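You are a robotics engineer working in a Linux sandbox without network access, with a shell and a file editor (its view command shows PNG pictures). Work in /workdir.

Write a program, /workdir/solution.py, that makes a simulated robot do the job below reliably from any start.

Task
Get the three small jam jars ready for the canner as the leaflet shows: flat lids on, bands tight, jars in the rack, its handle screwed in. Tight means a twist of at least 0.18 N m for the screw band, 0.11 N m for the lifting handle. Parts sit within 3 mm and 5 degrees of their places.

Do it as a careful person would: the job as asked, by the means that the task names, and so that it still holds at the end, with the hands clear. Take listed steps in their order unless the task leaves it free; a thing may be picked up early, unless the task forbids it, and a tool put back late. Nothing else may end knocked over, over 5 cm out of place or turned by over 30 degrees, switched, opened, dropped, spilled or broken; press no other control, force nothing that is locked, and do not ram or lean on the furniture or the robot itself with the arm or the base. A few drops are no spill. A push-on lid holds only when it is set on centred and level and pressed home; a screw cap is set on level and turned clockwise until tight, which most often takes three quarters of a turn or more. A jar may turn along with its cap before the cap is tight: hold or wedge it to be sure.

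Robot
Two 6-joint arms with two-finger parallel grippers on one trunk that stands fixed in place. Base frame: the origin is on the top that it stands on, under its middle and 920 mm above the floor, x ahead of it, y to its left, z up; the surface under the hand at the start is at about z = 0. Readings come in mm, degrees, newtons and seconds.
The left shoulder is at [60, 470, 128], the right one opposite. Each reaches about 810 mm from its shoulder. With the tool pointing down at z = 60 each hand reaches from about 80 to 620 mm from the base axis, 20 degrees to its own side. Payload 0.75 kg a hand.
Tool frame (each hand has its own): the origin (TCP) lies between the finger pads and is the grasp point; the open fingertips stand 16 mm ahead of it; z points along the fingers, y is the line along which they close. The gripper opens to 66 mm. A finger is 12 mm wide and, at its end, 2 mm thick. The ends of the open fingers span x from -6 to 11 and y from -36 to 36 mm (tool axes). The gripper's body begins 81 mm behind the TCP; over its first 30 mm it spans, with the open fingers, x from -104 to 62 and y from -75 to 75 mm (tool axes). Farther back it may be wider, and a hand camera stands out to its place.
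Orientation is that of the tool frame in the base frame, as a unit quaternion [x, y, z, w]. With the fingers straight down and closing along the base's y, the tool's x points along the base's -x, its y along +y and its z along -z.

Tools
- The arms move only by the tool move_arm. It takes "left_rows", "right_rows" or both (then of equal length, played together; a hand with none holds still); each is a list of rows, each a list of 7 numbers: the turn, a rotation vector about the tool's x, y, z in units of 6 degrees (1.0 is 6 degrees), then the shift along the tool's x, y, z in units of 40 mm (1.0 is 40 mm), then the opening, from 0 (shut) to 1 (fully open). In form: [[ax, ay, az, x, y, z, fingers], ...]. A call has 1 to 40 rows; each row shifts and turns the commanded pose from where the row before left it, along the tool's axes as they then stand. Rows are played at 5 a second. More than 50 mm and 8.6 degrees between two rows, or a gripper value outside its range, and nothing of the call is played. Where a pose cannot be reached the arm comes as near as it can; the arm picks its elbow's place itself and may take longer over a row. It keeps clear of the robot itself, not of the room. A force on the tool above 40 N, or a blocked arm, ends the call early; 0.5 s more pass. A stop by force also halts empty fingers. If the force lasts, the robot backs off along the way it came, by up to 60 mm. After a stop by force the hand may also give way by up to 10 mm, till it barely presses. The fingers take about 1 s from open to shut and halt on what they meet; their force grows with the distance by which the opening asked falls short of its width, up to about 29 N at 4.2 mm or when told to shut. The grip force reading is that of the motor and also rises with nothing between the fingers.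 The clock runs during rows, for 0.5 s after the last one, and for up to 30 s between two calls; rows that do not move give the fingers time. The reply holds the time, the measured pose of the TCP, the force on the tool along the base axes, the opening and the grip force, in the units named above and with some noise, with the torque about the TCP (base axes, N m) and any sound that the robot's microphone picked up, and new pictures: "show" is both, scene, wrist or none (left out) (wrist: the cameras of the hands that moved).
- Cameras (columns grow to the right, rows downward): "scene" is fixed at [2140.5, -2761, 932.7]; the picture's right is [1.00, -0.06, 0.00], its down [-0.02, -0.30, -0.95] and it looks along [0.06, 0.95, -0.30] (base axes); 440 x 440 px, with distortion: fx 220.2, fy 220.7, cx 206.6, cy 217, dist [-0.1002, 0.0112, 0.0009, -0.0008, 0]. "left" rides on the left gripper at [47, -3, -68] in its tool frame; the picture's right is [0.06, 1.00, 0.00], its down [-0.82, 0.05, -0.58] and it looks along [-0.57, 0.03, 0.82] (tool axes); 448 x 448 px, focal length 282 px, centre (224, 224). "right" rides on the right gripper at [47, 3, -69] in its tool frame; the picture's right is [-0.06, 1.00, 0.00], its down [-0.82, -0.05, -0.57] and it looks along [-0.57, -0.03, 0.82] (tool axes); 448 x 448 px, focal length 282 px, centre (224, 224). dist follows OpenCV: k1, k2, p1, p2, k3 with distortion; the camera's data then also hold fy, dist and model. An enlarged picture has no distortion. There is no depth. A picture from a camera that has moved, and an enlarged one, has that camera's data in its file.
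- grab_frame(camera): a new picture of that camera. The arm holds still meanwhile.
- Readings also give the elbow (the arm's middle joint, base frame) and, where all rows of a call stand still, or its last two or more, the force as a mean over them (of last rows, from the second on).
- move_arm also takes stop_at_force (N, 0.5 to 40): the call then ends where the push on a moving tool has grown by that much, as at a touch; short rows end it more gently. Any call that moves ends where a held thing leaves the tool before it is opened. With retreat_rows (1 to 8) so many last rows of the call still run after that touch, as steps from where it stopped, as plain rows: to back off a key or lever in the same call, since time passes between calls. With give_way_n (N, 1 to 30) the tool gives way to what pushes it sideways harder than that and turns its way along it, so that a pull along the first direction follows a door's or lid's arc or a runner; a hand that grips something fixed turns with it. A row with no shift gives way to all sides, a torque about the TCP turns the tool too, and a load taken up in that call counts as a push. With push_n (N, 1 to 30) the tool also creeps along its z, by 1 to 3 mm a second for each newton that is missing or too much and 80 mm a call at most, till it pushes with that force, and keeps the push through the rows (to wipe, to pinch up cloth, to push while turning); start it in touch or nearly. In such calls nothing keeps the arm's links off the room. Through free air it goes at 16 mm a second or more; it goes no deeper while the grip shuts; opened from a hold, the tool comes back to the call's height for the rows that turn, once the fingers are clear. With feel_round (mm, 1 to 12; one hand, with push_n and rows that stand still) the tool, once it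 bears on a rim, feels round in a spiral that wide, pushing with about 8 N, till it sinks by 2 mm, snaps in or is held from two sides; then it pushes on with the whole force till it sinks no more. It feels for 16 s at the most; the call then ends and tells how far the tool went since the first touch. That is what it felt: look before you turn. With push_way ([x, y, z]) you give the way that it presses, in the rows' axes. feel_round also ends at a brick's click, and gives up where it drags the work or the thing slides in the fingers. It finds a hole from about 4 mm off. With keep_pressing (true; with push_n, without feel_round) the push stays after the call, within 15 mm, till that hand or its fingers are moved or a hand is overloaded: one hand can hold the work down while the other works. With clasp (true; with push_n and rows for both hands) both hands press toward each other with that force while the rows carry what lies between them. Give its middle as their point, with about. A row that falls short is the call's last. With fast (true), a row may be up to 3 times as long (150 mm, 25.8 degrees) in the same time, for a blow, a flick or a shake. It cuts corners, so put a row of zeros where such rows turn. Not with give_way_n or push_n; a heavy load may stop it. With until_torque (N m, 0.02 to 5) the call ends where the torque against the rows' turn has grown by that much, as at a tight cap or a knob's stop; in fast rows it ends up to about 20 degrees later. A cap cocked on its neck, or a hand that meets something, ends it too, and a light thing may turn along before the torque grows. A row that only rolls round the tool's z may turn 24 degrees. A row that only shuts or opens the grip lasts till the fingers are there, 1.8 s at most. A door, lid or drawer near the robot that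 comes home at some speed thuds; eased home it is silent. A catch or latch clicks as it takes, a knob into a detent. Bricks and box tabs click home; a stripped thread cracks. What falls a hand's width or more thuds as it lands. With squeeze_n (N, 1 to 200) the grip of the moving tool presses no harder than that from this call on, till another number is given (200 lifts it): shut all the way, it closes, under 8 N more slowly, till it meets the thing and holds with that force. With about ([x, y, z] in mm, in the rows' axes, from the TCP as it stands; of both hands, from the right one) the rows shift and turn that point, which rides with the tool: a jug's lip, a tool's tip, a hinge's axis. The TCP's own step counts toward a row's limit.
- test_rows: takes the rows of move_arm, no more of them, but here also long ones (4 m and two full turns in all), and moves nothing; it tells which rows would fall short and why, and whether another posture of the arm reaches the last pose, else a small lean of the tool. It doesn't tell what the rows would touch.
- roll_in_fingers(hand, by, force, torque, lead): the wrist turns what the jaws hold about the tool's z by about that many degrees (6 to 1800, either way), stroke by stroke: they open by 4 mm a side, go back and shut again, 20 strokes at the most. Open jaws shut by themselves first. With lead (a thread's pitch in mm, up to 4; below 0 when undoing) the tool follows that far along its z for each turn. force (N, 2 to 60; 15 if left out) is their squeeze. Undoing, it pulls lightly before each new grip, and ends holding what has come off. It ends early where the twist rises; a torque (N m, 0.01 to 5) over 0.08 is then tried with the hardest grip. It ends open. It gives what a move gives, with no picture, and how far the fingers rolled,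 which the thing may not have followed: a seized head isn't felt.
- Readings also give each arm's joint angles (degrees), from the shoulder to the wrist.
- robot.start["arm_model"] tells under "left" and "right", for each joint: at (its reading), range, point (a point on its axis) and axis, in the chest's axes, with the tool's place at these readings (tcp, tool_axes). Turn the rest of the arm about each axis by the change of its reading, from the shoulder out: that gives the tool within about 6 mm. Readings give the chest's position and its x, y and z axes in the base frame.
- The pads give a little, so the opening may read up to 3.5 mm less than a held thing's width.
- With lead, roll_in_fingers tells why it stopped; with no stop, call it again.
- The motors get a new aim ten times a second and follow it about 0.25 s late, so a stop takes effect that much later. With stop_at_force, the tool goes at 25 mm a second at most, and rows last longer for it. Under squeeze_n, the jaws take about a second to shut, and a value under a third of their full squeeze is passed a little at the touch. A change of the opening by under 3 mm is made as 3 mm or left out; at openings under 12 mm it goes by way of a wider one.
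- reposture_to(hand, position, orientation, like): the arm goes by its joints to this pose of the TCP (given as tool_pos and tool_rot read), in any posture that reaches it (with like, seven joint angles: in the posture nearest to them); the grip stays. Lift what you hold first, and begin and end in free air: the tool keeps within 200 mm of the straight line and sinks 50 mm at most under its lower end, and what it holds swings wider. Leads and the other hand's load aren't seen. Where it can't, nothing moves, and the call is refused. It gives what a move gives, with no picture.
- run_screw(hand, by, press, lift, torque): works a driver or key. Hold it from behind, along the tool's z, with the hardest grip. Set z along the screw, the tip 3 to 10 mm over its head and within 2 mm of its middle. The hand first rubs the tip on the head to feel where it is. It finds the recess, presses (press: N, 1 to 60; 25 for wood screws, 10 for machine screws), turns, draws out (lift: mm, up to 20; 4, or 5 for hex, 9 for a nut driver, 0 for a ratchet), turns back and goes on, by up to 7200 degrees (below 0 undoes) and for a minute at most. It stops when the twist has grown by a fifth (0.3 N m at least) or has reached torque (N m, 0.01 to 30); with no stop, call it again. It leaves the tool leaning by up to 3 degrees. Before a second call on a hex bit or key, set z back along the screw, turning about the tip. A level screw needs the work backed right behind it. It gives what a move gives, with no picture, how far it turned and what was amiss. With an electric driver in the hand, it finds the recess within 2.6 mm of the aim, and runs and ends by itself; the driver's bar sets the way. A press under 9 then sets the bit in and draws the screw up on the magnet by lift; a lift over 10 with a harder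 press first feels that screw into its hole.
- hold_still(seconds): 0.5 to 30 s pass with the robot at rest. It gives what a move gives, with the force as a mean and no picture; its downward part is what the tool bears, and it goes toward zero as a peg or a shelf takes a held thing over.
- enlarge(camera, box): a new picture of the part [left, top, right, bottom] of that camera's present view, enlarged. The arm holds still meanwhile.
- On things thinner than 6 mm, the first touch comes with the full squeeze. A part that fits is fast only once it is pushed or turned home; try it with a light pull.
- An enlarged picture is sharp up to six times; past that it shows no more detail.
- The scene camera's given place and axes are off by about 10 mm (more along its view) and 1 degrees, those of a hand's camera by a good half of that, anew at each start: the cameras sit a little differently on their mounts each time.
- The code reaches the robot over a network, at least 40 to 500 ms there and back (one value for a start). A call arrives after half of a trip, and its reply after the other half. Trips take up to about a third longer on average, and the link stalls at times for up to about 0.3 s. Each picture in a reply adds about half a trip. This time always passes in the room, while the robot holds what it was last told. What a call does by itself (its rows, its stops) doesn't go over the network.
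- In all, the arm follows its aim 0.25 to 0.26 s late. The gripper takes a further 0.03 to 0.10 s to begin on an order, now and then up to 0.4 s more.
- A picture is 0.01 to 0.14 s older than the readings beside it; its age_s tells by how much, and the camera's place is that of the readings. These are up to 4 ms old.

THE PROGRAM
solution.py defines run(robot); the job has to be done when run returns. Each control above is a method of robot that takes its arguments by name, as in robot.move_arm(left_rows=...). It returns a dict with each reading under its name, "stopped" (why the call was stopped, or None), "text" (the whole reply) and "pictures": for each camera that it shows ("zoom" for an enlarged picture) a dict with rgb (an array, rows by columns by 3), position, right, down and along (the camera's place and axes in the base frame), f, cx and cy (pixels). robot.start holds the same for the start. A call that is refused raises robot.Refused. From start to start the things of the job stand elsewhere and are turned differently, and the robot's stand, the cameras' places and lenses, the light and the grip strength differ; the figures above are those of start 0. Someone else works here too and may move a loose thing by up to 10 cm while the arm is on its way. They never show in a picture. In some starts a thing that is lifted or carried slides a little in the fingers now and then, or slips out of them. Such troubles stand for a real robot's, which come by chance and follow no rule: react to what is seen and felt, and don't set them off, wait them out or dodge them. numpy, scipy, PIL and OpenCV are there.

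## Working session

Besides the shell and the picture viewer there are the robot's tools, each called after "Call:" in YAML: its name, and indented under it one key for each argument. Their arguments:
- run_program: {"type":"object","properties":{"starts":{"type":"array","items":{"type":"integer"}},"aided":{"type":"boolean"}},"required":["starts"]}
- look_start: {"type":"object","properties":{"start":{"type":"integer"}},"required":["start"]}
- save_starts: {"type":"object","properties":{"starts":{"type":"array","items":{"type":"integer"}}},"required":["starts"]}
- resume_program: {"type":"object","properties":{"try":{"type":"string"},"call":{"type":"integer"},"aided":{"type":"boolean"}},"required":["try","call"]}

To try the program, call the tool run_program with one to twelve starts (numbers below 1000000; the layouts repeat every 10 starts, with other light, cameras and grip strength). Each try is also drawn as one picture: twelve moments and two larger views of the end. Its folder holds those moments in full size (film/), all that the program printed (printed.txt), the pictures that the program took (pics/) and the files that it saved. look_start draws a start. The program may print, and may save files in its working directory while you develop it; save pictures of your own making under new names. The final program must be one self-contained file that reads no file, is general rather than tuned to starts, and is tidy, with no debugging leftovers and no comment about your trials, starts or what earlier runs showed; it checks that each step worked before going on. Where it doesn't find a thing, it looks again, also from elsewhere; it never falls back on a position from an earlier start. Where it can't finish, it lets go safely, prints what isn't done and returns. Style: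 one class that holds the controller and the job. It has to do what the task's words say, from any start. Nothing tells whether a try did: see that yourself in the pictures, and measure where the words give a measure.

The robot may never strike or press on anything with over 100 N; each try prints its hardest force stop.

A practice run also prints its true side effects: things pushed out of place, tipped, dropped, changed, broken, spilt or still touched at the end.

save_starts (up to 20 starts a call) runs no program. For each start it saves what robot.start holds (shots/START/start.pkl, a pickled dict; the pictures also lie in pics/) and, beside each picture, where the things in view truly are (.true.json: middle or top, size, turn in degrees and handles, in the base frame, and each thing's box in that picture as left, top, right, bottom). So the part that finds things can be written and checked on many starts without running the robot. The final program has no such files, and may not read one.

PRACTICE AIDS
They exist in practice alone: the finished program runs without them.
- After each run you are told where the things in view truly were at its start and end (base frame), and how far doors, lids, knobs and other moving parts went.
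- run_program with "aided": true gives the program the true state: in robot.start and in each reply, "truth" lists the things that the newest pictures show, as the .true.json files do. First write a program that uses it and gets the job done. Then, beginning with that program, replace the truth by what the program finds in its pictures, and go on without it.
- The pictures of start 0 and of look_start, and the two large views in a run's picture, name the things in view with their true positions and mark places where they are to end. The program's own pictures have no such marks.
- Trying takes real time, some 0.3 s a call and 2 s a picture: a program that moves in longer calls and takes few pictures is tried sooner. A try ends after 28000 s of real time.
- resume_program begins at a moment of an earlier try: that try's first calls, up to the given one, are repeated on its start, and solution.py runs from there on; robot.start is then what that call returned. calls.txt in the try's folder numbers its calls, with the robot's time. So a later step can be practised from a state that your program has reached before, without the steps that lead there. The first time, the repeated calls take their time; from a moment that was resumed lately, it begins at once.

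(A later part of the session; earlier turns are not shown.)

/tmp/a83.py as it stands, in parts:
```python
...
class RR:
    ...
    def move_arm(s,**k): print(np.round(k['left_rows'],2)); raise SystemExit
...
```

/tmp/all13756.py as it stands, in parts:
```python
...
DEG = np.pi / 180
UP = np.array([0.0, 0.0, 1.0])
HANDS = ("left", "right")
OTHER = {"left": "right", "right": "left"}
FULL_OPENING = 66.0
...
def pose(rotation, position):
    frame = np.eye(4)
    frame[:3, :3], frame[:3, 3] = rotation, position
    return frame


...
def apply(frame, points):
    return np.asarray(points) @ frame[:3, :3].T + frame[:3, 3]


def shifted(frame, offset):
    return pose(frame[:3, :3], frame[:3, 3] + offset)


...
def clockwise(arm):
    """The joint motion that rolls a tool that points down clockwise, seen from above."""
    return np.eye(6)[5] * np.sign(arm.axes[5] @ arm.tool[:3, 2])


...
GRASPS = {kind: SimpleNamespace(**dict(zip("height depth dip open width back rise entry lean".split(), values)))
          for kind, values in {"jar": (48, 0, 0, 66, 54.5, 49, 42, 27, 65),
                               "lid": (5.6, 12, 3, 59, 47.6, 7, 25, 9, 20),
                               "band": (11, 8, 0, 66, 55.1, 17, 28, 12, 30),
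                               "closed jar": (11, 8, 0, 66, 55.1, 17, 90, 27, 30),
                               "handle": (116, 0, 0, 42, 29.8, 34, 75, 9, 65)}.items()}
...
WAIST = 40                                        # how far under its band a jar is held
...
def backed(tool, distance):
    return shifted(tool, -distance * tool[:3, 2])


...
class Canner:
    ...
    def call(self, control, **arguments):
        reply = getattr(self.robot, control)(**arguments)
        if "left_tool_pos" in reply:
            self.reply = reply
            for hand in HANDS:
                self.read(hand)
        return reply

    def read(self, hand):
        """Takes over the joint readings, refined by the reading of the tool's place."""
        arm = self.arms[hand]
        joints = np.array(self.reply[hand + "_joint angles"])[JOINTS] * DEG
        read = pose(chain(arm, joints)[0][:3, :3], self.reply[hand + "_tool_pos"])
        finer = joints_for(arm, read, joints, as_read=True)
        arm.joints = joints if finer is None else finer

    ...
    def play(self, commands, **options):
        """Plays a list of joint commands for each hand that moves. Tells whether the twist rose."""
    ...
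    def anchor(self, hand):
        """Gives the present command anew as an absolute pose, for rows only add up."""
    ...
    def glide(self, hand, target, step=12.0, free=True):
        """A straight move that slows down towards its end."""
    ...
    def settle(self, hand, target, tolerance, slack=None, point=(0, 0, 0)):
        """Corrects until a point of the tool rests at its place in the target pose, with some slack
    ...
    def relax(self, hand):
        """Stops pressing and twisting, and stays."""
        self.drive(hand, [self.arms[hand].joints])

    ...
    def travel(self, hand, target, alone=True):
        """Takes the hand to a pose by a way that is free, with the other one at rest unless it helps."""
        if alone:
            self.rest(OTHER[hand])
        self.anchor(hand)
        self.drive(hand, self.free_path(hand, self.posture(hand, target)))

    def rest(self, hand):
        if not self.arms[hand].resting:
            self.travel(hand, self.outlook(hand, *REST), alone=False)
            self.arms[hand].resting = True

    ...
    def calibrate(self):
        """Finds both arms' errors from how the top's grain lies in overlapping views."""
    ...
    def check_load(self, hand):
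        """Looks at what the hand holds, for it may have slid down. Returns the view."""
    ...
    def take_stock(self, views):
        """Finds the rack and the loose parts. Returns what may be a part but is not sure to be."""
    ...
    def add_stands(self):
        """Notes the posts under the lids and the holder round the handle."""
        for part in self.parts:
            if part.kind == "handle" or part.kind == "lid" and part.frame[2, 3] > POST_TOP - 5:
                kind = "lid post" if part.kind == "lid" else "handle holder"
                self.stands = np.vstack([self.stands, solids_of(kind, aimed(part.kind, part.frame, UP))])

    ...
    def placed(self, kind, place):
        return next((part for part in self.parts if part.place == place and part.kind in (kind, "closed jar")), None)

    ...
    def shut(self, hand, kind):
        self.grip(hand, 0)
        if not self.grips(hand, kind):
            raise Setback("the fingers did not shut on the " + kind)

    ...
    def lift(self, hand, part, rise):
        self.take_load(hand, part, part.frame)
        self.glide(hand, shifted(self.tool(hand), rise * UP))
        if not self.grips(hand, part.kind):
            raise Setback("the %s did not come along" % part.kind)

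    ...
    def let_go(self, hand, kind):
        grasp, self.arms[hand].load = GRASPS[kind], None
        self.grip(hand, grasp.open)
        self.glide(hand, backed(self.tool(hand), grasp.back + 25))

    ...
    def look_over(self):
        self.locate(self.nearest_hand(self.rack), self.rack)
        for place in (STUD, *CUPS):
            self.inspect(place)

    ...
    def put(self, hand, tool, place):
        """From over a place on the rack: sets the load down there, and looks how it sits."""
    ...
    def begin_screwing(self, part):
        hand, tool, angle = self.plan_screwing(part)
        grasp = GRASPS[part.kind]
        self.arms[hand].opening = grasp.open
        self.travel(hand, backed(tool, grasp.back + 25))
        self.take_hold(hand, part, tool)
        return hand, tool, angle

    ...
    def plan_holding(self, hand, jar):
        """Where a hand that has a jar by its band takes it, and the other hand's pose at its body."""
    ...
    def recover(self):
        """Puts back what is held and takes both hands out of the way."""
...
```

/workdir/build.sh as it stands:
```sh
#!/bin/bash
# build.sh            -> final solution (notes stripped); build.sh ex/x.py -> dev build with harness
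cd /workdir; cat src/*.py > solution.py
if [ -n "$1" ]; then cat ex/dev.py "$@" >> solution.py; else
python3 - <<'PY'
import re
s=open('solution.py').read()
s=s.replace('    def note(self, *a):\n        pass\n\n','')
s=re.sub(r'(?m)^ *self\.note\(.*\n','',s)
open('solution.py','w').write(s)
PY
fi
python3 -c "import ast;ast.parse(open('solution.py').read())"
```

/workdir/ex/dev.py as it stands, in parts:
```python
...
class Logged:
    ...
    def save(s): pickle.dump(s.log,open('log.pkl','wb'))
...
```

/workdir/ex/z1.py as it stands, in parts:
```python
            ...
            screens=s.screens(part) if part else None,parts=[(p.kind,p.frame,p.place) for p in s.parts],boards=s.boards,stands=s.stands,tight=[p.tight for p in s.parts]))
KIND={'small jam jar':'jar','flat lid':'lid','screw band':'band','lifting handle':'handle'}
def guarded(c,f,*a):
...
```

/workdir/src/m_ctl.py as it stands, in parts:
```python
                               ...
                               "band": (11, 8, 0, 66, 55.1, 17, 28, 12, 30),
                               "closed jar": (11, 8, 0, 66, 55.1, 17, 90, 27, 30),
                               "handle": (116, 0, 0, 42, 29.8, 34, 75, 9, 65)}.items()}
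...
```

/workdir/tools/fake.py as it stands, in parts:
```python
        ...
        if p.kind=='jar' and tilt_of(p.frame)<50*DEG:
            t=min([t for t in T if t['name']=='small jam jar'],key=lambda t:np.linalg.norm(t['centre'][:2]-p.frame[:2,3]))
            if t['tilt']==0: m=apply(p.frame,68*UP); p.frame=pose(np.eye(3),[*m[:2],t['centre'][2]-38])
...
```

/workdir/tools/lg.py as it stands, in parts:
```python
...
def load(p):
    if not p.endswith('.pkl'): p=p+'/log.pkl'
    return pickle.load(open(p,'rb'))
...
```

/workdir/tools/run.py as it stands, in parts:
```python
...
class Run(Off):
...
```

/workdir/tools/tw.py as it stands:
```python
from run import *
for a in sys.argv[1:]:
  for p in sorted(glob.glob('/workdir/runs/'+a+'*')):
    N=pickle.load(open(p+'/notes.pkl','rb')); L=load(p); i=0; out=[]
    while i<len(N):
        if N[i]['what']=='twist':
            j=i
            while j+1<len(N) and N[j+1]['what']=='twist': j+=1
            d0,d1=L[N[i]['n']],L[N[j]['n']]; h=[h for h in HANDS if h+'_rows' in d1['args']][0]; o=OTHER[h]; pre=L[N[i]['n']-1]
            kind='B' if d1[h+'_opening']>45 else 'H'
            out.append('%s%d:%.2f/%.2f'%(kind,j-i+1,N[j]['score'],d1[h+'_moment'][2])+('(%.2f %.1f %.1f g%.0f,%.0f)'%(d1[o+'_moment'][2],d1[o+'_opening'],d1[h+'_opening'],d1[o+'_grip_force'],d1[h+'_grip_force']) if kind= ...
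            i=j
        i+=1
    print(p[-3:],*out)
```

```bash
cd /workdir && ./build.sh && md5sum solution.py old/final_v1.py && cd tools && export OMP_NUM_THREADS=1 PYTHONPATH=.:$PYTHONPATH && python3 tw.py 031
```

```text
ba054edbbaa15ac993eb068b6a6b9346  solution.py
ba054edbbaa15ac993eb068b6a6b9346  old/final_v1.py
300 B5:0.36/0.40(-0.25 54.5 55.9 g29,29) B6:0.31/0.35(-0.35 54.0 55.8 g28,29) B8:0.37/0.41(-0.41 53.5 55.3 g29,28) H23:0.33/0.37
302 B6:0.27/0.31(-0.15 53.4 55.8 g31,33) B16:0.31/0.35(-0.38 53.4 55.2 g32,31) B6:0.35/0.39(-0.45 54.6 55.2 g32,32) H21:0.29/0.33
305 B8:0.32/0.36(-0.23 52.9 55.1 g33,32) B6:0.24/0.28(-0.18 53.6 55.1 g32,33) B9:0.31/0.35(-0.23 53.4 55.9 g32,33) H24:0.32/0.36
307 B6:0.34/0.38(-0.16 53.8 55.8 g33,33) B20:0.33/0.37(-0.29 53.4 55.0 g30,31) B6:0.34/0.38(-0.38 53.4 55.0 g32,32) H28:0.35/0.39
309 B11:0.33/0.37(-0.32 53.9 55.3 g33,32) B5:0.37/0.41(-0.23 53.9 55.3 g33,33) B5:0.39/0.43(-0.16 53.5 55.6 g33,33) H24:0.32/0.36
319 B14:0.29/0.33(-0.20 53.8 55.4 g25,24) B6:0.37/0.41(-0.21 53.8 55.0 g26,26) B10:0.34/0.38(-0.19 53.0 55.2 g26,25) H26:0.31/0.35
```

```bash
cd /workdir && for s in 300 302 307; do echo == $s; python3 - <<E
import re
L=[l.split() for l in open('runs/030_start$s/calls.txt')]
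t=[float(l[1]) for l in L]; k=[l[3] for l in L]
# runs of short move_arm calls = tightening
i=1
while i<len(L):
    j=i
    while j<len(L) and k[j]=='move_arm' and t[j]-t[j-1]<1.7: j+=1
    if j-i>=4: print('short run calls',L[i][0],'-',L[j-1][0],'n',j-i,'t',t[i],'before:',[round(t[m]-t[m-1],1) for m in range(i-6,i)])
    i=max(j,i+1)
E
done
```

```text
== 300
short run calls 134 - 137 n 4 t 346.1 before: [1.1, 0.5, 2.3, 1.1, 0.4, 1.8]
short run calls 184 - 191 n 8 t 460.3 before: [1.1, 0.5, 2.1, 1.2, 0.4, 1.8]
short run calls 235 - 241 n 7 t 553.8 before: [4.2, 1.1, 0.5, 2.0, 1.1, 0.5]
short run calls 359 - 365 n 7 t 834.3 before: [2.0, 9.1, 8.8, 1.2, 0.4, 1.7]
short run calls 376 - 382 n 7 t 882.8 before: [2.0, 9.1, 8.7, 1.1, 0.4, 1.7]
short run calls 393 - 398 n 6 t 921.2 before: [9.2, 1.1, 0.5, 2.5, 3.1, 2.0]
short run calls 483 - 489 n 7 t 1146.8 before: [8.8, 2.0, 9.0, 4.4, 1.2, 0.4]
short run calls 498 - 503 n 6 t 1186.1 before: [8.8, 2.0, 9.1, 4.4, 1.1, 0.5]
short run calls 517 - 523 n 7 t 1231.4 before: [0.5, 2.3, 3.2, 1.4, 2.1, 6.2]
short run calls 723 - 729 n 7 t 1793.0 before: [8.8, 1.2, 0.4, 2.3, 3.2, 2.0]
short run calls 791 - 795 n 5 t 1934.1 before: [1.8, 1.1, 0.5, 1.3, 0.5, 3.6]
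short run calls 849 - 852 n 4 t 2126.8 before: [4.4, 1.9, 9.0, 7.4, 1.1, 0.5]
short run calls 871 - 875 n 5 t 2209.9 before: [1.4, 1.9, 1.4, 9.1, 9.0, 6.1]
== 302
short run calls 46 - 50 n 5 t 136.6 before: [1.5, 6.1, 0.8, 0.0, 1.7, 2.8]
short run calls 147 - 150 n 4 t 323.8 before: [4.5, 0.8, 0.1, 1.8, 0.7, 0.1]
short run calls 184 - 188 n 5 t 420.3 before: [0.8, 0.0, 1.7, 4.4, 0.8, 0.0]
short run calls 196 - 200 n 5 t 436.8 before: [5.2, 0.7, 0.2, 1.7, 0.8, 0.2]
short run calls 229 - 237 n 9 t 490.9 before: [0.7, 0.1, 1.5, 3.9, 0.7, 0.1]
short run calls 245 - 251 n 7 t 509.9 before: [4.2, 0.7, 0.1, 1.4, 0.8, 0.1]
short run calls 280 - 285 n 6 t 565.5 before: [0.8, 0.0, 1.7, 4.9, 0.7, 0.1]
short run calls 293 - 300 n 8 t 582.4 before: [4.9, 0.7, 0.1, 1.5, 0.7, 0.1]
short run calls 332 - 335 n 4 t 653.1 before: [0.8, 0.0, 1.6, 6.5, 0.7, 0.1]
short run calls 363 - 366 n 4 t 723.4 before: [6.9, 0.8, 8.7, 3.4, 0.7, 0.1]
short run calls 374 - 378 n 5 t 760.1 before: [3.3, 1.6, 8.8, 8.3, 0.8, 0.1]
short run calls 388 - 393 n 6 t 799.2 before: [3.4, 1.5, 8.7, 8.4, 0.7, 0.1]
short run calls 402 - 411 n 10 t 827.4 before: [0.7, 8.5, 0.8, 0.1, 1.9, 2.8]
short run calls 486 - 489 n 4 t 990.1 before: [0.1, 3.7, 8.8, 3.5, 0.8, 0.0]
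short run calls 504 - 512 n 9 t 1044.9 before: [8.4, 1.5, 8.7, 3.9, 0.8, 0.0]
short run calls 525 - 539 n 15 t 1081.1 before: [0.1, 1.9, 2.8, 1.0, 1.7, 1.8]
short run calls 582 - 586 n 5 t 1181.4 before: [0.7, 0.1, 1.4, 5.3, 0.7, 0.1]
short run calls 610 - 614 n 5 t 1227.8 before: [0.1, 3.2, 6.4, 0.8, 0.0, 1.7]
short run calls 622 - 627 n 6 t 1264.7 before: [3.4, 1.5, 8.8, 8.4, 0.7, 0.1]
short run calls 635 - 643 n 9 t 1302.5 before: [3.4, 1.5, 8.7, 8.4, 0.8, 0.0]
short run calls 653 - 661 n 9 t 1334.8 before: [8.7, 0.7, 0.1, 1.9, 2.8, 1.8]
short run calls 743 - 746 n 4 t 1479.0 before: [1.3, 6.1, 0.7, 0.1, 1.4, 2.2]
short run calls 755 - 758 n 4 t 1522.7 before: [4.0, 1.5, 8.8, 7.0, 0.7, 0.1]
short run calls 767 - 772 n 6 t 1566.4 before: [4.0, 1.5, 8.6, 7.0, 0.8, 0.0]
short run calls 794 - 801 n 8 t 1656.7 before: [3.9, 1.6, 8.7, 6.9, 0.8, 0.0]
short run calls 805 - 815 n 11 t 1688.0 before: [1.0, 1.5, 1.0, 8.6, 8.6, 5.7]
== 307
short run calls 167 - 171 n 5 t 356.3 before: [0.1, 1.6, 3.7, 0.8, 0.1, 1.7]
short run calls 179 - 189 n 11 t 372.7 before: [5.2, 0.9, 0.1, 1.6, 0.8, 0.1]
short run calls 218 - 223 n 6 t 433.2 before: [0.8, 0.1, 1.6, 3.7, 0.8, 0.1]
short run calls 231 - 238 n 8 t 449.8 before: [4.1, 0.8, 0.1, 1.8, 0.8, 0.1]
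short run calls 268 - 274 n 7 t 519.3 before: [0.1, 1.6, 3.5, 0.8, 0.1, 1.7]
short run calls 282 - 287 n 6 t 536.9 before: [4.4, 0.8, 0.0, 1.8, 0.8, 0.1]
short run calls 361 - 370 n 10 t 706.2 before: [3.5, 2.1, 8.7, 8.4, 0.8, 0.3]
short run calls 378 - 381 n 4 t 749.0 before: [3.4, 2.0, 8.8, 8.4, 0.8, 0.1]
short run calls 392 - 399 n 8 t 777.9 before: [0.8, 0.1, 1.9, 2.8, 1.0, 1.9]
short run calls 446 - 450 n 5 t 888.8 before: [0.8, 0.1, 1.5, 5.1, 0.8, 0.1]
short run calls 458 - 465 n 8 t 906.5 before: [6.1, 0.8, 0.1, 1.8, 0.8, 0.1]
short run calls 482 - 490 n 9 t 948.4 before: [0.1, 3.9, 8.9, 3.5, 0.9, 0.1]
short run calls 497 - 500 n 4 t 983.2 before: [8.5, 2.4, 8.7, 4.0, 0.8, 0.1]
short run calls 507 - 513 n 7 t 1012.5 before: [8.5, 2.5, 8.7, 4.0, 0.8, 0.1]
short run calls 525 - 530 n 6 t 1053.8 before: [0.8, 0.1, 1.7, 2.8, 1.8, 9.4]
short run calls 585 - 588 n 4 t 1167.5 before: [6.6, 0.8, 0.1, 1.7, 0.8, 0.1]
short run calls 605 - 609 n 5 t 1210.3 before: [0.1, 3.5, 6.1, 0.8, 0.1, 1.7]
short run calls 617 - 623 n 7 t 1248.0 before: [3.4, 2.0, 8.7, 8.4, 0.8, 0.1]
short run calls 631 - 636 n 6 t 1288.1 before: [3.4, 2.4, 8.8, 8.4, 0.8, 0.0]
short run calls 648 - 661 n 14 t 1318.8 before: [0.8, 0.1, 1.6, 1.0, 1.0, 2.8]
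short run calls 672 - 676 n 5 t 1353.8 before: [1.6, 0.8, 0.1, 3.0, 0.8, 0.1]
short run calls 728 - 731 n 4 t 1447.0 before: [1.6, 0.7, 0.1, 0.9, 0.0, 3.2]
short run calls 749 - 752 n 4 t 1481.2 before: [1.5, 5.6, 1.0, 0.1, 1.5, 2.3]
short run calls 761 - 764 n 4 t 1525.9 before: [4.0, 2.4, 8.7, 6.8, 0.8, 0.1]
short run calls 773 - 779 n 7 t 1570.7 before: [4.0, 2.4, 8.7, 6.8, 0.8, 0.0]
short run calls 788 - 797 n 10 t 1617.9 before: [4.0, 1.6, 8.7, 7.0, 0.8, 0.0]
short run calls 806 - 813 n 8 t 1669.0 before: [4.1, 2.4, 8.7, 7.0, 0.8, 0.1]
short run calls 817 - 837 n 21 t 1699.4 before: [1.0, 1.6, 1.0, 8.7, 8.6, 4.5]
```

```bash
cd /workdir && python3 - <<'E'
def show(s,a,b):
    L=[l.split() for l in open('runs/%s/calls.txt'%s)]
    print(s,' '.join('%s:%s%.1f'%(L[i][0],{'move_arm':'m','reposture_to':'R','enlarge':'Z','grab_frame':'G'}[L[i][3]],float(L[i][1])-float(L[i-1][1])) for i in range(a-1,b)))
show('030_start300',478,545); show('030_start302',500,552); show('030_start307',495,545)
E
cd tools && export OMP_NUM_THREADS=1 PYTHONPATH=.:$PYTHONPATH && cat > /tmp/q6.py <<'E'
from run import *
for name in sys.argv[1:]:
    r=Run(name); N=r.N; L=r.L; i=0; k=0
    while i<len(N):
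        if N[i]['what']=='twist':
            j=i
            while j+1<len(N) and N[j+1]['what']=='twist': j+=1
            d1=L[N[j]['n']]; h=[h for h in HANDS if h+'_rows' in d1['args']][0]
            if d1[h+'_opening']>45:
                n0=N[i]['n']; q0=L[n0-4][h+'_joint angles'][6]
                print(name,k,h,np.round(d1[h+'_tool_pos'][:2]),'call',n0,'rows',[len(L[m]['args'].get(h+'_rows',[])) for m in range(n0-4,n0)])
                print('  M',*['%.2f'%L[m][h+'_moment'][2] for m in range(n0-3,N[j]['n']+1)])
                print('  q',*['%.1f'%abs(L[m][h+'_joint angles'][6]-q0) for m in range(n0-3,N[j]['n']+1)])
            k+=1; i=j
        i+=1
E
python3 /tmp/q6.py 031_start300 031_start302 031_start307 031_start305
```

```text
030_start300 478:m2.0 479:m9.0 480:m4.4 481:m1.2 482:G0.4 483:m1.6 484:m1.4 485:m1.5 486:m1.4 487:m1.3 488:m1.4 489:m1.3 490:m2.0 491:m1.4 492:m8.8 493:m2.0 494:m9.1 495:m4.4 496:m1.1 497:G0.5 498:m1.7 499:m1.3 500:m1.4 501:m1.4 502:m1.3 503:m1.3 504:m2.0 505:m4.8 506:m2.4 507:R1.2 508:m9.0 509:m1.1 510:m1.2 511:G0.5 512:m2.3 513:m3.2 514:m1.4 515:m2.1 516:m6.2 517:m1.2 518:m1.3 519:m1.3 520:m1.4 521:m1.3 522:m1.4 523:m1.3 524:m1.9 525:m3.2 526:R1.2 527:m9.1 528:m1.1 529:R1.2 530:m2.3 531:m1.2 532:G0.4 533:m3.7 534:m1.2 535:G0.4 536:m1.8 537:m1.3 538:m1.4 539:m4.0 540:m2.0 541:m2.4 542:R1.4 543:m6.8 544:m1.2 545:Z0.4
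030_start302 500:m8.7 501:m3.9 502:m0.8 503:G0.0 504:m1.1 505:m0.9 506:m1.0 507:m1.0 508:m0.9 509:m1.0 510:m0.9 511:m1.0 512:m1.6 513:m4.6 514:m2.0 515:R0.7 516:m8.8 517:m0.9 518:m0.8 519:G0.1 520:m1.9 521:m2.8 522:m1.0 523:m1.7 524:m1.8 525:m0.8 526:m1.0 527:m0.9 528:m1.0 529:m1.0 530:m1.1 531:m1.0 532:m0.9 533:m1.0 534:m0.9 535:m1.0 536:m0.9 537:m1.0 538:m0.9 539:m1.6 540:m2.8 541:R0.8 542:m8.7 543:m1.0 544:R0.8 545:m2.0 546:m0.7 547:G0.1 548:m3.1 549:m0.8 550:G0.1 551:m3.8 552:m1.5
030_start307 495:m0.8 496:G0.1 497:m1.1 498:m1.0 499:m1.6 500:m1.0 501:m8.5 502:m2.5 503:m8.7 504:m4.0 505:m0.8 506:G0.1 507:m1.1 508:m1.0 509:m1.0 510:m1.0 511:m1.0 512:m1.0 513:m1.5 514:m4.8 515:m2.0 516:R0.8 517:m8.8 518:m1.0 519:m0.8 520:G0.1 521:m1.7 522:m2.8 523:m1.8 524:m9.4 525:m0.8 526:m1.0 527:m1.0 528:m1.0 529:m1.0 530:m1.5 531:m2.9 532:R0.8 533:m8.7 534:m1.0 535:R0.8 536:m2.1 537:m0.8 538:G0.1 539:m3.1 540:m0.8 541:G0.1 542:m4.1 543:m2.0 544:m2.0 545:R1.0
031_start300 0 right [168. -60.] call 493 rows [0, 0, 0, 38]
  M -0.01 0.02 -0.13 0.04 0.30 0.27 0.45 0.40
  q 0.0 0.0 1.0 0.5 0.6 0.7 1.0 1.2
031_start300 1 left [105. -26.] call 637 rows [0, 0, 0, 38]
  M -0.02 0.07 -0.09 0.01 0.10 0.40 0.30 0.33 0.35
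  q 0.0 0.1 0.6 0.6 0.7 0.9 1.1 1.5 1.6
031_start300 2 left [174.  17.] call 761 rows [0, 0, 0, 38]
  M 0.01 0.05 -0.06 -0.05 0.10 0.31 0.27 0.33 0.31 0.35 0.41
  q 0.0 0.0 0.9 0.9 0.9 1.1 1.2 1.7 1.8 2.2 2.4
031_start302 0 right [171. -83.] call 396 rows [0, 0, 0, 38]
  M -0.02 0.02 -0.05 0.02 0.16 0.34 0.37 0.35 0.31
  q 0.0 0.1 1.6 1.5 1.5 1.7 2.2 2.3 2.4
031_start302 1 left [ 88. -27.] call 530 rows [0, 0, 0, 38]
  M -0.01 0.00 -0.21 -0.12 -0.03 0.24 0.17 0.22 0.26 0.29 0.27 0.30 0.26 0.30 0.30 0.31 0.29 0.39 0.35
  q 0.0 0.2 1.1 1.0 1.3 1.8 2.4 3.0 3.4 3.9 4.1 4.3 4.4 5.0 5.1 5.5 5.7 6.2 6.3
031_start302 2 left [160.  10.] call 661 rows [0, 0, 0, 38]
  M 0.04 0.03 -0.09 0.00 0.21 0.31 0.32 0.31 0.39
  q 0.0 0.0 1.9 1.9 2.1 2.3 2.4 2.5 3.0
031_start307 0 right [176. -84.] call 387 rows [0, 0, 0, 38]
  M 0.02 -0.03 -0.10 0.00 0.24 0.24 0.33 0.40 0.38
  q 0.0 0.1 0.7 0.6 0.7 0.8 0.9 1.3 1.4
031_start307 1 left [104. -37.] call 513 rows [0, 0, 0, 38]
  M 0.02 0.01 0.10 0.01 0.19 0.22 0.25 0.27 0.06 0.20 0.34 0.26 0.30 0.33 0.30 0.22 0.19 0.32 0.25 0.34 0.35 0.34 0.37
  q 0.0 0.0 19.3 19.4 19.5 19.9 20.4 20.8 22.0 22.7 23.0 23.1 23.3 23.5 24.2 24.5 25.0 25.9 25.9 26.4 26.6 26.7 27.1
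031_start307 2 left [179.   5.] call 661 rows [0, 0, 0, 38]
  M 0.02 0.03 -0.08 -0.05 0.20 0.30 0.29 0.43 0.38
  q 0.0 0.0 1.0 1.0 1.0 1.1 1.3 1.6 1.7
031_start305 0 right [235. -37.] call 467 rows [0, 0, 0, 38]
  M 0.01 0.02 -0.16 0.00 0.22 0.26 0.30 0.29 0.34 0.37 0.36
  q 0.0 0.0 2.5 2.4 2.5 3.0 3.2 3.3 3.4 3.9 4.0
031_start305 1 right [ 236. -120.] call 602 rows [0, 0, 0, 38]
  M -0.02 0.04 -0.04 0.02 0.23 0.39 0.32 0.35 0.28
  q 0.0 0.1 0.3 0.3 0.3 0.4 0.6 0.7 0.8
031_start305 2 right [302. -80.] call 733 rows [0, 0, 0, 38]
  M 0.00 0.04 -0.09 0.09 0.24 0.31 0.25 0.31 0.30 0.33 0.36 0.35
  q 0.0 0.1 1.3 1.1 1.2 1.6 1.7 2.0 2.3 2.6 2.8 3.0
```

```bash
cd /workdir && python3 - <<'E'
def show(s,a,b):
    L=[l.split() for l in open('runs/%s/calls.txt'%s)]
    print(s,' '.join('%s:%s%.1f'%(L[i][0],{'move_arm':'m','reposture_to':'R','enlarge':'Z','grab_frame':'G'}[L[i][3]],float(L[i][1])-float(L[i-1][1])) for i in range(a-1,b)))
show('030_start300',728,765); show('030_start302',660,695); show('030_start307',660,700)
E
grep -n "def new_arm" -A16 src/b_kin.py; grep -n "def clockwise" -A6 src/*.py; cat build.sh; grep -n "resume(" ex/*.py | head -5; ls runs | grep -v "^02[0-9]_\|^03[01]_" | tail -12
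```

```text
030_start300 728:m1.4 729:m1.4 730:m2.0 731:m3.1 732:R1.2 733:m8.8 734:R1.2 735:m2.0 736:m1.2 737:G0.5 738:m3.7 739:m1.1 740:G0.4 741:m4.3 742:m2.0 743:m2.4 744:R1.3 745:m9.1 746:m3.2 747:m1.1 748:Z0.5 749:R1.4 750:m6.0 751:m1.1 752:Z0.4 753:R3.2 754:m6.2 755:R1.1 756:m4.2 757:m1.2 758:Z0.4 759:R1.4 760:m4.5 761:m1.3 762:Z0.4 763:R2.0 764:m3.0 765:m1.2
030_start302 660:m1.0 661:m1.5 662:m2.8 663:R0.8 664:m8.7 665:R0.8 666:m1.6 667:m0.7 668:G0.1 669:m3.1 670:m0.8 671:G0.1 672:m1.1 673:m1.0 674:m3.8 675:m1.5 676:m2.0 677:R0.9 678:m6.9 679:m0.8 680:Z0.0 681:R0.8 682:m5.5 683:m0.7 684:Z0.2 685:R3.1 686:m6.6 687:R0.8 688:m4.2 689:m0.8 690:Z0.0 691:R0.8 692:m4.2 693:m0.8 694:Z0.0 695:R1.4
030_start307 660:m1.0 661:m1.6 662:m2.8 663:R0.8 664:m8.7 665:R0.8 666:m1.6 667:m0.8 668:G0.1 669:m3.0 670:m0.8 671:G0.1 672:m1.2 673:m1.0 674:m1.0 675:m1.0 676:m1.0 677:m3.9 678:m2.0 679:m2.1 680:R0.9 681:m8.9 682:m1.8 683:m0.8 684:Z0.1 685:R0.8 686:m5.1 687:m0.8 688:Z0.1 689:R2.3 690:m6.0 691:R0.8 692:m4.7 693:m0.8 694:Z0.1 695:R0.8 696:m4.4 697:m0.8 698:Z0.1 699:R1.3 700:m2.5
10:def new_arm(start, hand):
11-    model = start["arm_model"][hand]
12-    chest = pose(Rotation.from_matrix(np.transpose(start["chest axes"])).as_matrix(),
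13-                 start["chest position"])
14-    axes = np.array(model["axis"])[JOINTS] @ chest[:3, :3].T
15-    tool_axes = Rotation.from_matrix(np.transpose(model["tool_axes"])).as_matrix()
16-    arm = SimpleNamespace(
17-        at=np.array(model["at"])[JOINTS] * DEG, limits=np.array(model["range"])[JOINTS] * DEG,
18-        points=apply(chest, np.array(model["point"])[JOINTS]),
19-        axes=axes / np.linalg.norm(axes, axis=1)[:, None],
20-        tool=chest @ pose(tool_axes, model["tcp"]), errors=np.zeros(len(ERROR_SPREAD)))
21-    arm.shoulder = arm.points[1]
22-    arm.mount = inverse(arm.tool) @ stated_camera(start["pictures"][hand])
23-    arm.lens, arm.frame_size = lens_of(start["pictures"][hand]), len(start["pictures"][hand]["rgb"])
24-    return arm
25-
26-
src/b_kin.py:124:def clockwise(arm):
src/b_kin.py-125-    """The joint motion that rolls a tool that points down clockwise, seen from above."""
src/b_kin.py-126-    return np.eye(6)[5] * np.sign(arm.axes[5] @ arm.tool[:3, 2])
src/b_kin.py-127-
src/b_kin.py-128-
#!/bin/bash
# build.sh            -> final solution (notes stripped); build.sh ex/x.py -> dev build with harness
cd /workdir; cat src/*.py > solution.py
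if [ -n "$1" ]; then cat ex/dev.py "$@" >> solution.py; else
python3 - <<'PY'
import re
s=open('solution.py').read()
s=s.replace('    def note(self, *a):\n        pass\n\n','')
s=re.sub(r'(?m)^ *self\.note\(.*\n','',s)
open('solution.py','w').write(s)
PY
fi
python3 -c "import ast;ast.parse(open('solution.py').read())"
ex/dev.py:35:def resume(robot,path,n,body):
ex/x10.py:30:def run(robot): resume(robot,'012_start0',190,body)
ex/x11.py:21:def run(robot): resume(robot,'016_start0',240,body)
ex/x12.py:12:def run(robot): resume(robot,'017_start0',331,body)
ex/x5.py:16:def run(robot): resume(robot,'009_start0',102,body)
014_start43
014_start44
014_start45
014_start46
014_start47
014_start48
014_start49
015_start0
016_start0
017_start0
018_start0
019_start0
```

```bash
cd /workdir && cat > ex/t1.py <<'E'


class Probe(Canner):
    def seen(s,hand,jar,tag):
        p=(s.tool(hand)@s.arms[hand].held)[:3,3] if s.arms[hand].load else jar.frame[:3,3]; out={}
        for h in HANDS:
            for t in s.call('grab_frame',camera=h).get('truth',[]):
                if t['name'] in('screw band','small jam jar','flat lid') and np.linalg.norm(np.array(t['centre'][:2])-p[:2])<25:
                    out[t['name']]=(t['centre'][2],t['yaw'],t['tilt'],t['foot_top_z'])
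        print(tag,out)
    def steps(s,hand,sign,n,stop=None,step=0.4):
        arm=s.arms[hand]; q0=arm.joints[5]; M=[]; Q=[]; H=[]
        for _ in range(n):
            s.play({hand:[arm.command+sign*step*DEG*clockwise(arm)]*2})
            M.append(s.reply[hand+'_moment'][2]); Q.append(abs(arm.joints[5]-q0)/DEG)
            if stop and len(M)>2 and np.mean(M[-2:])>stop: break
        print('  M',*['%.2f'%m for m in M]); print('  q',*['%.1f'%q for q in Q])
    def probe(s,jar):
        print('jar at',jar.frame[:3,3])
        hand,tool,angle=s.begin_screwing(jar)
        s.seen(hand,jar,'in cup')
        arm, helper, rise = s.arms[hand], OTHER[hand], GRASPS[jar.kind].rise
        way, side = s.plan_holding(hand, jar)
        s.lift(hand, jar, rise)
        s.glide(hand, shifted(s.tool(hand), way - rise * UP))
        s.arms[helper].opening = FULL_OPENING
        s.travel(helper, backed(side, 75), alone=False)
        s.check_load(hand)
        side = pose(side[:3, :3], apply(s.tool(hand) @ arm.held, -WAIST * UP))
        s.glide(helper, backed(side, 50)); s.settle(helper, backed(side, 50), 1.5); s.glide(helper, side, 8); s.settle(helper, side, 0.9)
        s.shut(helper, "jar")
        s.seen(hand,jar,'held')
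        s.steps(hand,-1,22)
        s.seen(hand,jar,'after ccw')
        s.steps(hand,1,50,0.36)
        s.seen(hand,jar,'after cw')
        s.relax(hand); s.let_go(helper, "jar"); s.rest(helper); s.anchor(hand)
        s.glide(hand, shifted(s.tool(hand), rise * UP - way))
        s.put(hand, s.tool(hand), jar.place)
        s.seen(hand,jar,'back')

def run(robot):
    now=robot.start; best=[]
    for number,call in((300,751),(302,683),(307,687)):
        t=float(open('/workdir/runs/030_start%d/calls.txt'%number).read().split('\n')[call-1].split()[1]); best.append((abs(t-now['time_s']),number))
    print(best); number=min(best)[1]
    L=pickle.load(open('/workdir/runs/031_start%d/log.pkl'%number,'rb')); st=dict(L[0])
    st['pictures']={k:dict(p,rgb=cv2.imdecode(np.frombuffer(p['rgb'],np.uint8),1)[...,::-1]) for k,p in L[0]['pics'].items()}
    R=Logged(robot); R.start=st; c=Probe(R); R.owner=c; c.reply=now
    for h,a in c.arms.items():
        c.read(h); a.command=a.joints
    try:
        c.recover(); c.take_stock(c.calibrate()); c.add_stands(); c.look_over()
        jars=sorted((p for p in c.parts if p.kind=='closed jar'),key=lambda p:p.frame[0,3])
        for place in [j.place for j in jars[:2]]:
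            c.probe(c.placed('closed jar',place))
    finally: R.save()
E
./build.sh ex/t1.py
```

```text
(no output)
```

Call:
resume_program:
  try: "030_start307"
  call: 687
  aided: true

```text
start 307: the program ran to its end; ended at 1868 s after 285 calls; force stops 0; side effects: none; picture: runs/032_start307/film.png
truly, at the start (base frame, mm): canning rack middle [150.0, -32.0, 17.0], turned 90.0 degrees; flat lid middle [260.0, 198.0, 26.0], turned 108.0 degrees; screw band middle [262.0, 282.0, 18.0], turned 121.0 degrees; band board middle [164.0, 219.0, 12.0], turned 108.0 degrees; jam board middle [189.0, -237.0, 20.0], turned 89.0 degrees
truly, at the end (base frame, mm): canning rack middle [150.0, -32.0, 17.0], turned 90.0 degrees; small jam jar middle [173.0, 10.0, 46.0], turned -76.0 degrees; flat lid middle [173.0, 10.0, 84.0], turned -99.0 degrees; small jam jar middle [174.0, -73.0, 46.0], turned 114.0 degrees; flat lid middle [101.0, -31.0, 84.0], turned 73.0 degrees; small jam jar middle [101.0, -31.0, 46.0], turned 39.0 degrees; flat lid middle [174.0, -73.0, 84.0], turned -61.0 degrees; screw band middle [101.0, -31.0, 81.0], turned -27.0 degrees; screw band middle [173.0, 10.0, 81.0], turned 45.0 degrees; screw band middle [174.0, -73.0, 81.0], turned 167.0 degrees; lifting handle middle [155.0, -176.0, 75.0], turned 89.0 degrees; band board middle [164.0, 219.0, 12.0], turned 108.0 degrees; jam board middle [189.0, -237.0, 20.0], turned 89.0 degrees; canning rack leaflet middle [-168.0, 150.0, 133.0], turned 88.0 degrees
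(46.0, 40.0, 0, [8.0, 84.0]), 'screw band': (82.0, -24.0, 0, [74.0, 89.0])}
held {'flat lid': (221.0, 73.0, 0, [218.0, 223.0]), 'small jam jar': (182.0, 39.0, 0, [144.0, 220.0]), 'screw band': (218.0, -24.0, 0, [210.0, 225.0])}
  M -0.02 -0.17 -0.12 -0.10 -0.04 0.01 -0.04 -0.05 0.00 -0.05 -0.04 -0.07 -0.09 -0.10 -0.06 -0.02 -0.05 -0.07 0.01 -0.06 0.01 -0.07
  q 0.0 0.4 0.7 1.3 1.8 2.0 2.6 3.1 3.1 3.7 4.4 4.5 5.1 5.0 5.8 6.5 6.5 7.2 7.3 8.0 8.2 8.3
after ccw {'flat lid': (221.0, 73.0, 0, [218.0, 223.0]), 'small jam jar': (182.0, 39.0, 0, [144.0, 221.0]), 'screw band': (218.0, -16.0, 0, [210.0, 226.0])}
  M -0.02 0.05 0.01 0.01 0.07 0.02 0.00 0.02 0.05 0.07 0.01 -0.03 0.07 0.03 -0.02 0.03 0.03 0.06 0.06 0.07 0.05 0.15 0.15 0.19 0.19 0.21 0.29 0.31 0.29 0.37 0.34 0.47
  q 0.1 0.1 0.1 0.1 1.0 1.2 1.9 1.9 2.7 3.0 3.4 3.8 4.0 4.8 4.8 5.5 5.4 6.4 6.4 7.0 7.0 7.2 7.6 7.8 8.4 8.3 8.9 9.2 9.3 9.8 9.8 10.2
after cw {'flat lid': (221.0, 73.0, 0, [219.0, 224.0]), 'small jam jar': (183.0, 39.0, 0, [145.0, 221.0]), 'screw band': (218.0, -27.0, 0, [211.0, 226.0])}
back {'flat lid': (84.0, 73.0, 0, [82.0, 86.0]), 'small jam jar': (46.0, 39.0, 0, [8.0, 84.0]), 'screw band': (81.0, -27.0, 0, [74.0, 89.0])}
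jar at [175.47   9.4   74.13]
in cup {'small jam jar': (46.0, -75.0, 0, [8.0, 84.0]), 'flat lid': (84.0, -98.0, 0, [82.0, 86.0]), 'screw band': (81.0, 45.0, 0, [74.0, 89.0])}
held {'small jam jar': (161.0, -76.0, 0, [123.0, 200.0]), 'flat lid': (200.0, -99.0, 0, [197.0, 202.0]), 'screw band': (197.0, 45.0, 0, [189.0, 204.0])}
  M -0.13 -0.24 -0.18 -0.33 -0.24 -0.22 -0.22 -0.15 -0.12 -0.05 -0.04 -0.02 -0.04 -0.06 -0.04 -0.08 -0.04 -0.06 -0.10 -0.07 -0.05 -0.07
  q 0.1 0.3 0.4 0.4 1.4 1.5 2.1 3.0 3.4 3.9 4.6 4.6 5.2 5.7 5.7 6.3 6.8 7.4 7.4 8.1 8.3 9.0
after ccw {'small jam jar': (162.0, -75.0, 0, [123.0, 200.0]), 'flat lid': (200.0, -98.0, 0, [197.0, 202.0]), 'screw band': (197.0, 53.0, 0, [190.0, 205.0])}
  M 0.00 0.02 0.04 0.03 0.00 0.05 0.03 0.03 0.07 0.04 0.03 0.05 0.11 0.04 0.07 0.16 0.11 0.11 0.19 0.23 0.23 0.25 0.25 0.26 0.29 0.32 0.30 0.37 0.33 0.45
  q 0.0 0.3 0.6 1.0 1.3 2.2 2.2 2.5 2.9 3.7 3.7 4.1 4.6 5.0 5.2 5.7 5.8 6.1 6.4 6.7 7.2 7.3 7.8 8.2 8.3 8.6 9.0 9.6 9.8 10.1
after cw {'small jam jar': (162.0, -76.0, 0, [124.0, 200.0]), 'flat lid': (200.0, -99.0, 0, [198.0, 203.0]), 'screw band': (198.0, 45.0, 0, [190.0, 205.0])}
back {'small jam jar': (46.0, -76.0, 0, [8.0, 84.0]), 'flat lid': (84.0, -99.0, 0, [82.0, 86.0]), 'screw band': (81.0, 45.0, 0, [74.0, 89.0])}
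```

```bash
cd /workdir && ./build.sh
cd tools && export OMP_NUM_THREADS=1 PYTHONPATH=.:$PYTHONPATH && cat > /tmp/q7.py <<'E'
from run import *
for name in sys.argv[1:]:
    r=Run(name); N=r.N; L=r.L; i=0; k=0
    while i<len(N):
        if N[i]['what']=='twist':
            j=i
            while j+1<len(N) and N[j+1]['what']=='twist': j+=1
            d1=L[N[j]['n']]; h=[h for h in HANDS if h+'_rows' in d1['args']][0]; o=OTHER[h]
            if d1[h+'_opening']>45:
                n0=N[i]['n']; q0=L[n0-4][h+'_joint angles'][6]; R=range(n0-2,N[j]['n']+3)
                z=lambda m:Rotation.from_quat(L[m][h+'_tool_rot']).as_matrix()[:,2]
                print(name,k,h,np.round(d1[h+'_tool_pos']),'axis',z(n0).round(3),'F',d1[h+'_ft_force'],'M',d1[h+'_moment'],'helper',d1[o+'_ft_force'],d1[o+'_moment'],'dt %.1f'%(L[n0-1]['time_s']-L[n0-2]['time_s']))
                print('  Mz ',*['%.2f'%L[m][h+'_moment'][2] for m in R])
                print('  Max',*['%.2f'%-(L[m][h+'_moment']@z(m)) for m in R])
                print('  hlp',*['%.2f'%-L[m][o+'_moment'][2] for m in R])
            k+=1; i=j
        i+=1
E
python3 /tmp/q7.py 031_start300 031_start302 031_start307
```

```text
031_start300 0 right [168. -60. 226.] axis [-0.1   0.06 -0.99] F [2.0, 1.8, -5.6] M [-0.06, -0.03, 0.4] helper [-0.6, 0.8, 1.6] [0.09, 0.05, -0.25] dt 1.5
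  Mz  0.02 -0.13 0.04 0.30 0.27 0.45 0.40 -0.12 -0.03
  Max 0.02 -0.14 0.06 0.28 0.26 0.45 0.39 -0.10 -0.02
  hlp 0.13 -0.17 -0.06 0.08 0.04 0.23 0.25 -0.12 -0.00
031_start300 1 left [105. -26. 233.] axis [ 0.04 -0.04 -1.  ] F [1.0, -5.7, -4.5] M [0.23, -0.07, 0.35] helper [-1.0, -1.4, 3.6] [-0.04, -0.1, -0.35] dt 1.6
  Mz  0.07 -0.09 0.01 0.10 0.40 0.30 0.33 0.35 -0.19 0.01
  Max 0.07 -0.10 0.01 0.10 0.40 0.30 0.32 0.34 -0.19 0.01
  hlp 0.11 0.07 0.21 0.24 0.45 0.40 0.42 0.35 0.02 -0.11
031_start300 2 left [174.  17. 211.] axis [ 0.04 -0.04 -1.  ] F [0.3, -0.3, -7.0] M [-0.02, 0.1, 0.41] helper [0.1, -0.5, 3.7] [0.07, -0.09, -0.41] dt 1.4
  Mz  0.05 -0.06 -0.05 0.10 0.31 0.27 0.33 0.31 0.35 0.41 -0.10 0.00
  Max 0.05 -0.06 -0.05 0.09 0.31 0.27 0.34 0.31 0.36 0.41 -0.10 0.00
  hlp 0.08 -0.02 0.10 0.23 0.34 0.29 0.34 0.38 0.44 0.41 0.09 -0.09
031_start302 0 right [171. -83. 218.] axis [-0.07  0.   -1.  ] F [1.4, 3.8, -6.7] M [-0.17, 0.04, 0.31] helper [0.3, 0.3, 2.1] [0.18, -0.04, -0.15] dt 1.4
  Mz  0.02 -0.05 0.02 0.16 0.34 0.37 0.35 0.31 -0.11 0.00
  Max 0.01 -0.04 0.03 0.17 0.34 0.35 0.34 0.30 -0.10 0.01
  hlp 0.06 -0.06 -0.06 0.05 0.17 0.24 0.21 0.15 -0.03 -0.12
031_start302 1 left [ 88. -27. 232.] axis [-0.06 -0.03 -1.  ] F [-0.5, 1.5, -9.2] M [0.04, -0.1, 0.35] helper [1.0, 0.7, 5.0] [0.0, -0.03, -0.38] dt 1.1
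  Mz  0.00 -0.21 -0.12 -0.03 0.24 0.17 0.22 0.26 0.29 0.27 0.30 0.26 0.30 0.30 0.31 0.29 0.39 0.35 -0.26 -0.05
  Max -0.00 -0.23 -0.13 -0.02 0.25 0.18 0.21 0.27 0.28 0.26 0.31 0.27 0.30 0.30 0.30 0.28 0.38 0.35 -0.27 -0.04
  hlp -0.07 -0.13 0.02 0.13 0.32 0.30 0.22 0.25 0.18 0.27 0.32 0.28 0.37 0.30 0.35 0.36 0.44 0.38 -0.10 -0.03
031_start302 2 left [160.  10. 216.] axis [-0.04 -0.07 -1.  ] F [-0.8, 3.5, -10.3] M [-0.14, 0.11, 0.39] helper [0.9, -2.1, 2.9] [0.02, -0.23, -0.45] dt 1.7
  Mz  0.03 -0.09 0.00 0.21 0.31 0.32 0.31 0.39 -0.04 -0.04
  Max 0.03 -0.08 -0.02 0.21 0.31 0.32 0.32 0.39 -0.05 -0.05
  hlp -0.00 0.11 0.07 0.33 0.37 0.40 0.36 0.45 0.07 -0.07
031_start307 0 right [176. -84. 219.] axis [-0.01 -0.02 -1.  ] F [1.3, 2.1, -6.2] M [-0.03, 0.03, 0.38] helper [1.0, -1.2, 2.2] [0.07, -0.11, -0.16] dt 1.1
  Mz  -0.03 -0.10 0.00 0.24 0.24 0.33 0.40 0.38 -0.05 -0.04
  Max -0.03 -0.10 0.00 0.24 0.24 0.33 0.40 0.38 -0.05 -0.04
  hlp 0.08 -0.10 -0.07 0.03 0.06 0.19 0.18 0.16 -0.10 -0.04
031_start307 1 left [104. -37. 234.] axis [ 0.04  0.   -1.  ] F [-1.4, 8.7, -16.1] M [-0.16, -0.11, 0.37] helper [-0.7, 1.0, 6.8] [0.02, 0.03, -0.29] dt 8.6
  Mz  0.01 0.10 0.01 0.19 0.22 0.25 0.27 0.06 0.20 0.34 0.26 0.30 0.33 0.30 0.22 0.19 0.32 0.25 0.34 0.35 0.34 0.37 -0.04 -0.04
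  Max 0.01 0.09 -0.00 0.20 0.23 0.26 0.28 0.07 0.20 0.34 0.26 0.29 0.32 0.31 0.21 0.20 0.32 0.25 0.35 0.35 0.34 0.38 -0.05 -0.03
  hlp 0.02 0.09 0.08 0.25 0.32 0.34 0.37 0.18 0.24 0.36 0.35 0.33 0.31 0.36 0.39 0.21 0.33 0.25 0.32 0.33 0.35 0.29 -0.01 -0.15
031_start307 2 left [179.   5. 212.] axis [ 0.04 -0.   -1.  ] F [0.7, -1.9, -8.0] M [-0.04, 0.0, 0.38] helper [0.5, 0.7, 4.1] [-0.06, -0.14, -0.38] dt 1.2
  Mz  0.03 -0.08 -0.05 0.20 0.30 0.29 0.43 0.38 -0.15 -0.04
  Max 0.03 -0.09 -0.04 0.19 0.31 0.29 0.43 0.38 -0.14 -0.04
  hlp -0.10 -0.04 0.03 0.29 0.28 0.36 0.42 0.38 -0.07 0.02
```

```bash
cd /workdir && cat > ex/t2.py <<'E'
import numpy as np
def run(robot):
    now=robot.start
    print('at resume',*[(k,now[k]) for k in('time_s','left_moment','right_moment','left_ft_force','right_ft_force','left_opening','right_opening')],now['left_joint angles'][6])
    def seen(tag):
        out={}
        for h in('left','right'):
            for t in robot.grab_frame(camera=h).get('truth',[]):
                if t['name'] in('screw band','small jam jar') and t['centre'][2]>120: out[t['name']]=(t['centre'][2],t['yaw'])
        print(tag,out)
    r=robot.hold_still(seconds=1); print('mean',r['left_moment'],r['right_moment'])
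    seen('now')
    robot.move_arm(right_rows=[[0]*6+[1]]*4); robot.move_arm(right_rows=[[0]*6+[0]]*4)
    seen('regripped')
    M=[];Q=[]
    for _ in range(20):
        r=robot.move_arm(left_rows=[[0,0,-0.4/6,0,0,0,0],[0]*7]); M.append(r['left_moment'][2]); Q.append(r['left_joint angles'][6])
    print(' M',*['%.2f'%m for m in M]); print(' q',*['%.1f'%abs(q-Q[0]) for q in Q])
    seen('after ccw')
E
cp ex/t2.py solution.py
```

```text
(no output)
```

Call:
resume_program:
  try: "030_start307"
  call: 529
  aided: true

```text
start 307: the program ran to its end; ended at 1083 s after 29 calls; force stops 0; side effects: wj band0 is still touched; wj jam2 is still touched; picture: runs/033_start307/film.png
truly, at the start (base frame, mm): canning rack middle [150.0, -32.0, 17.0], turned 90.0 degrees; flat lid middle [260.0, 198.0, 26.0], turned 108.0 degrees; screw band middle [262.0, 282.0, 18.0], turned 121.0 degrees; band board middle [164.0, 219.0, 12.0], turned 108.0 degrees; jam board middle [189.0, -237.0, 20.0], turned 89.0 degrees
truly, at the end (base frame, mm): canning rack middle [150.0, -32.0, 17.0], turned 90.0 degrees; small jam jar middle [174.0, -73.0, 46.0], turned 114.0 degrees; flat lid middle [102.0, -34.0, 233.0], turned 74.0 degrees; small jam jar middle [102.0, -35.0, 194.0], turned 39.0 degrees; flat lid middle [174.0, -73.0, 84.0], turned -61.0 degrees; screw band middle [101.0, -35.0, 230.0], turned -16.0 degrees; screw band middle [127.0, 323.0, 14.0], turned -125.0 degrees; screw band middle [174.0, -73.0, 81.0], turned 167.0 degrees; jam board middle [189.0, -237.0, 20.0], turned 89.0 degrees; band board middle [164.0, 219.0, 12.0], turned 108.0 degrees; canning rack leaflet middle [-168.0, 150.0, 133.0], turned 88.0 degrees
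at resume ('time_s', 1057.8) ('left_moment', [0.26, 0.05, -0.12]) ('right_moment', [-0.17, -0.15, -0.02]) ('left_ft_force', [2.4, -18.3, -0.4]) ('right_ft_force', [0.0, 1.8, 2.3]) ('left_opening', 55.8) ('right_opening', 53.8) 133.8
mean [0.25, 0.05, -0.1] [-0.18, -0.15, 0.0]
now {'small jam jar': (188.0, 39.0), 'screw band': (223.0, -24.0)}
regripped {'small jam jar': (193.0, 40.0), 'screw band': (228.0, -24.0)}
 M -0.09 -0.25 -0.20 -0.23 -0.04 -0.04 -0.04 -0.04 -0.06 -0.03 0.00 0.00 -0.02 -0.03 -0.05 -0.05 -0.05 -0.06 -0.03 -0.05
 q 0.0 0.1 0.2 0.7 1.9 1.9 2.6 2.8 3.6 3.9 4.1 4.6 4.8 5.5 5.6 6.3 6.3 7.0 7.0 7.7
after ccw {'small jam jar': (194.0, 39.0), 'screw band': (230.0, -16.0)}
```

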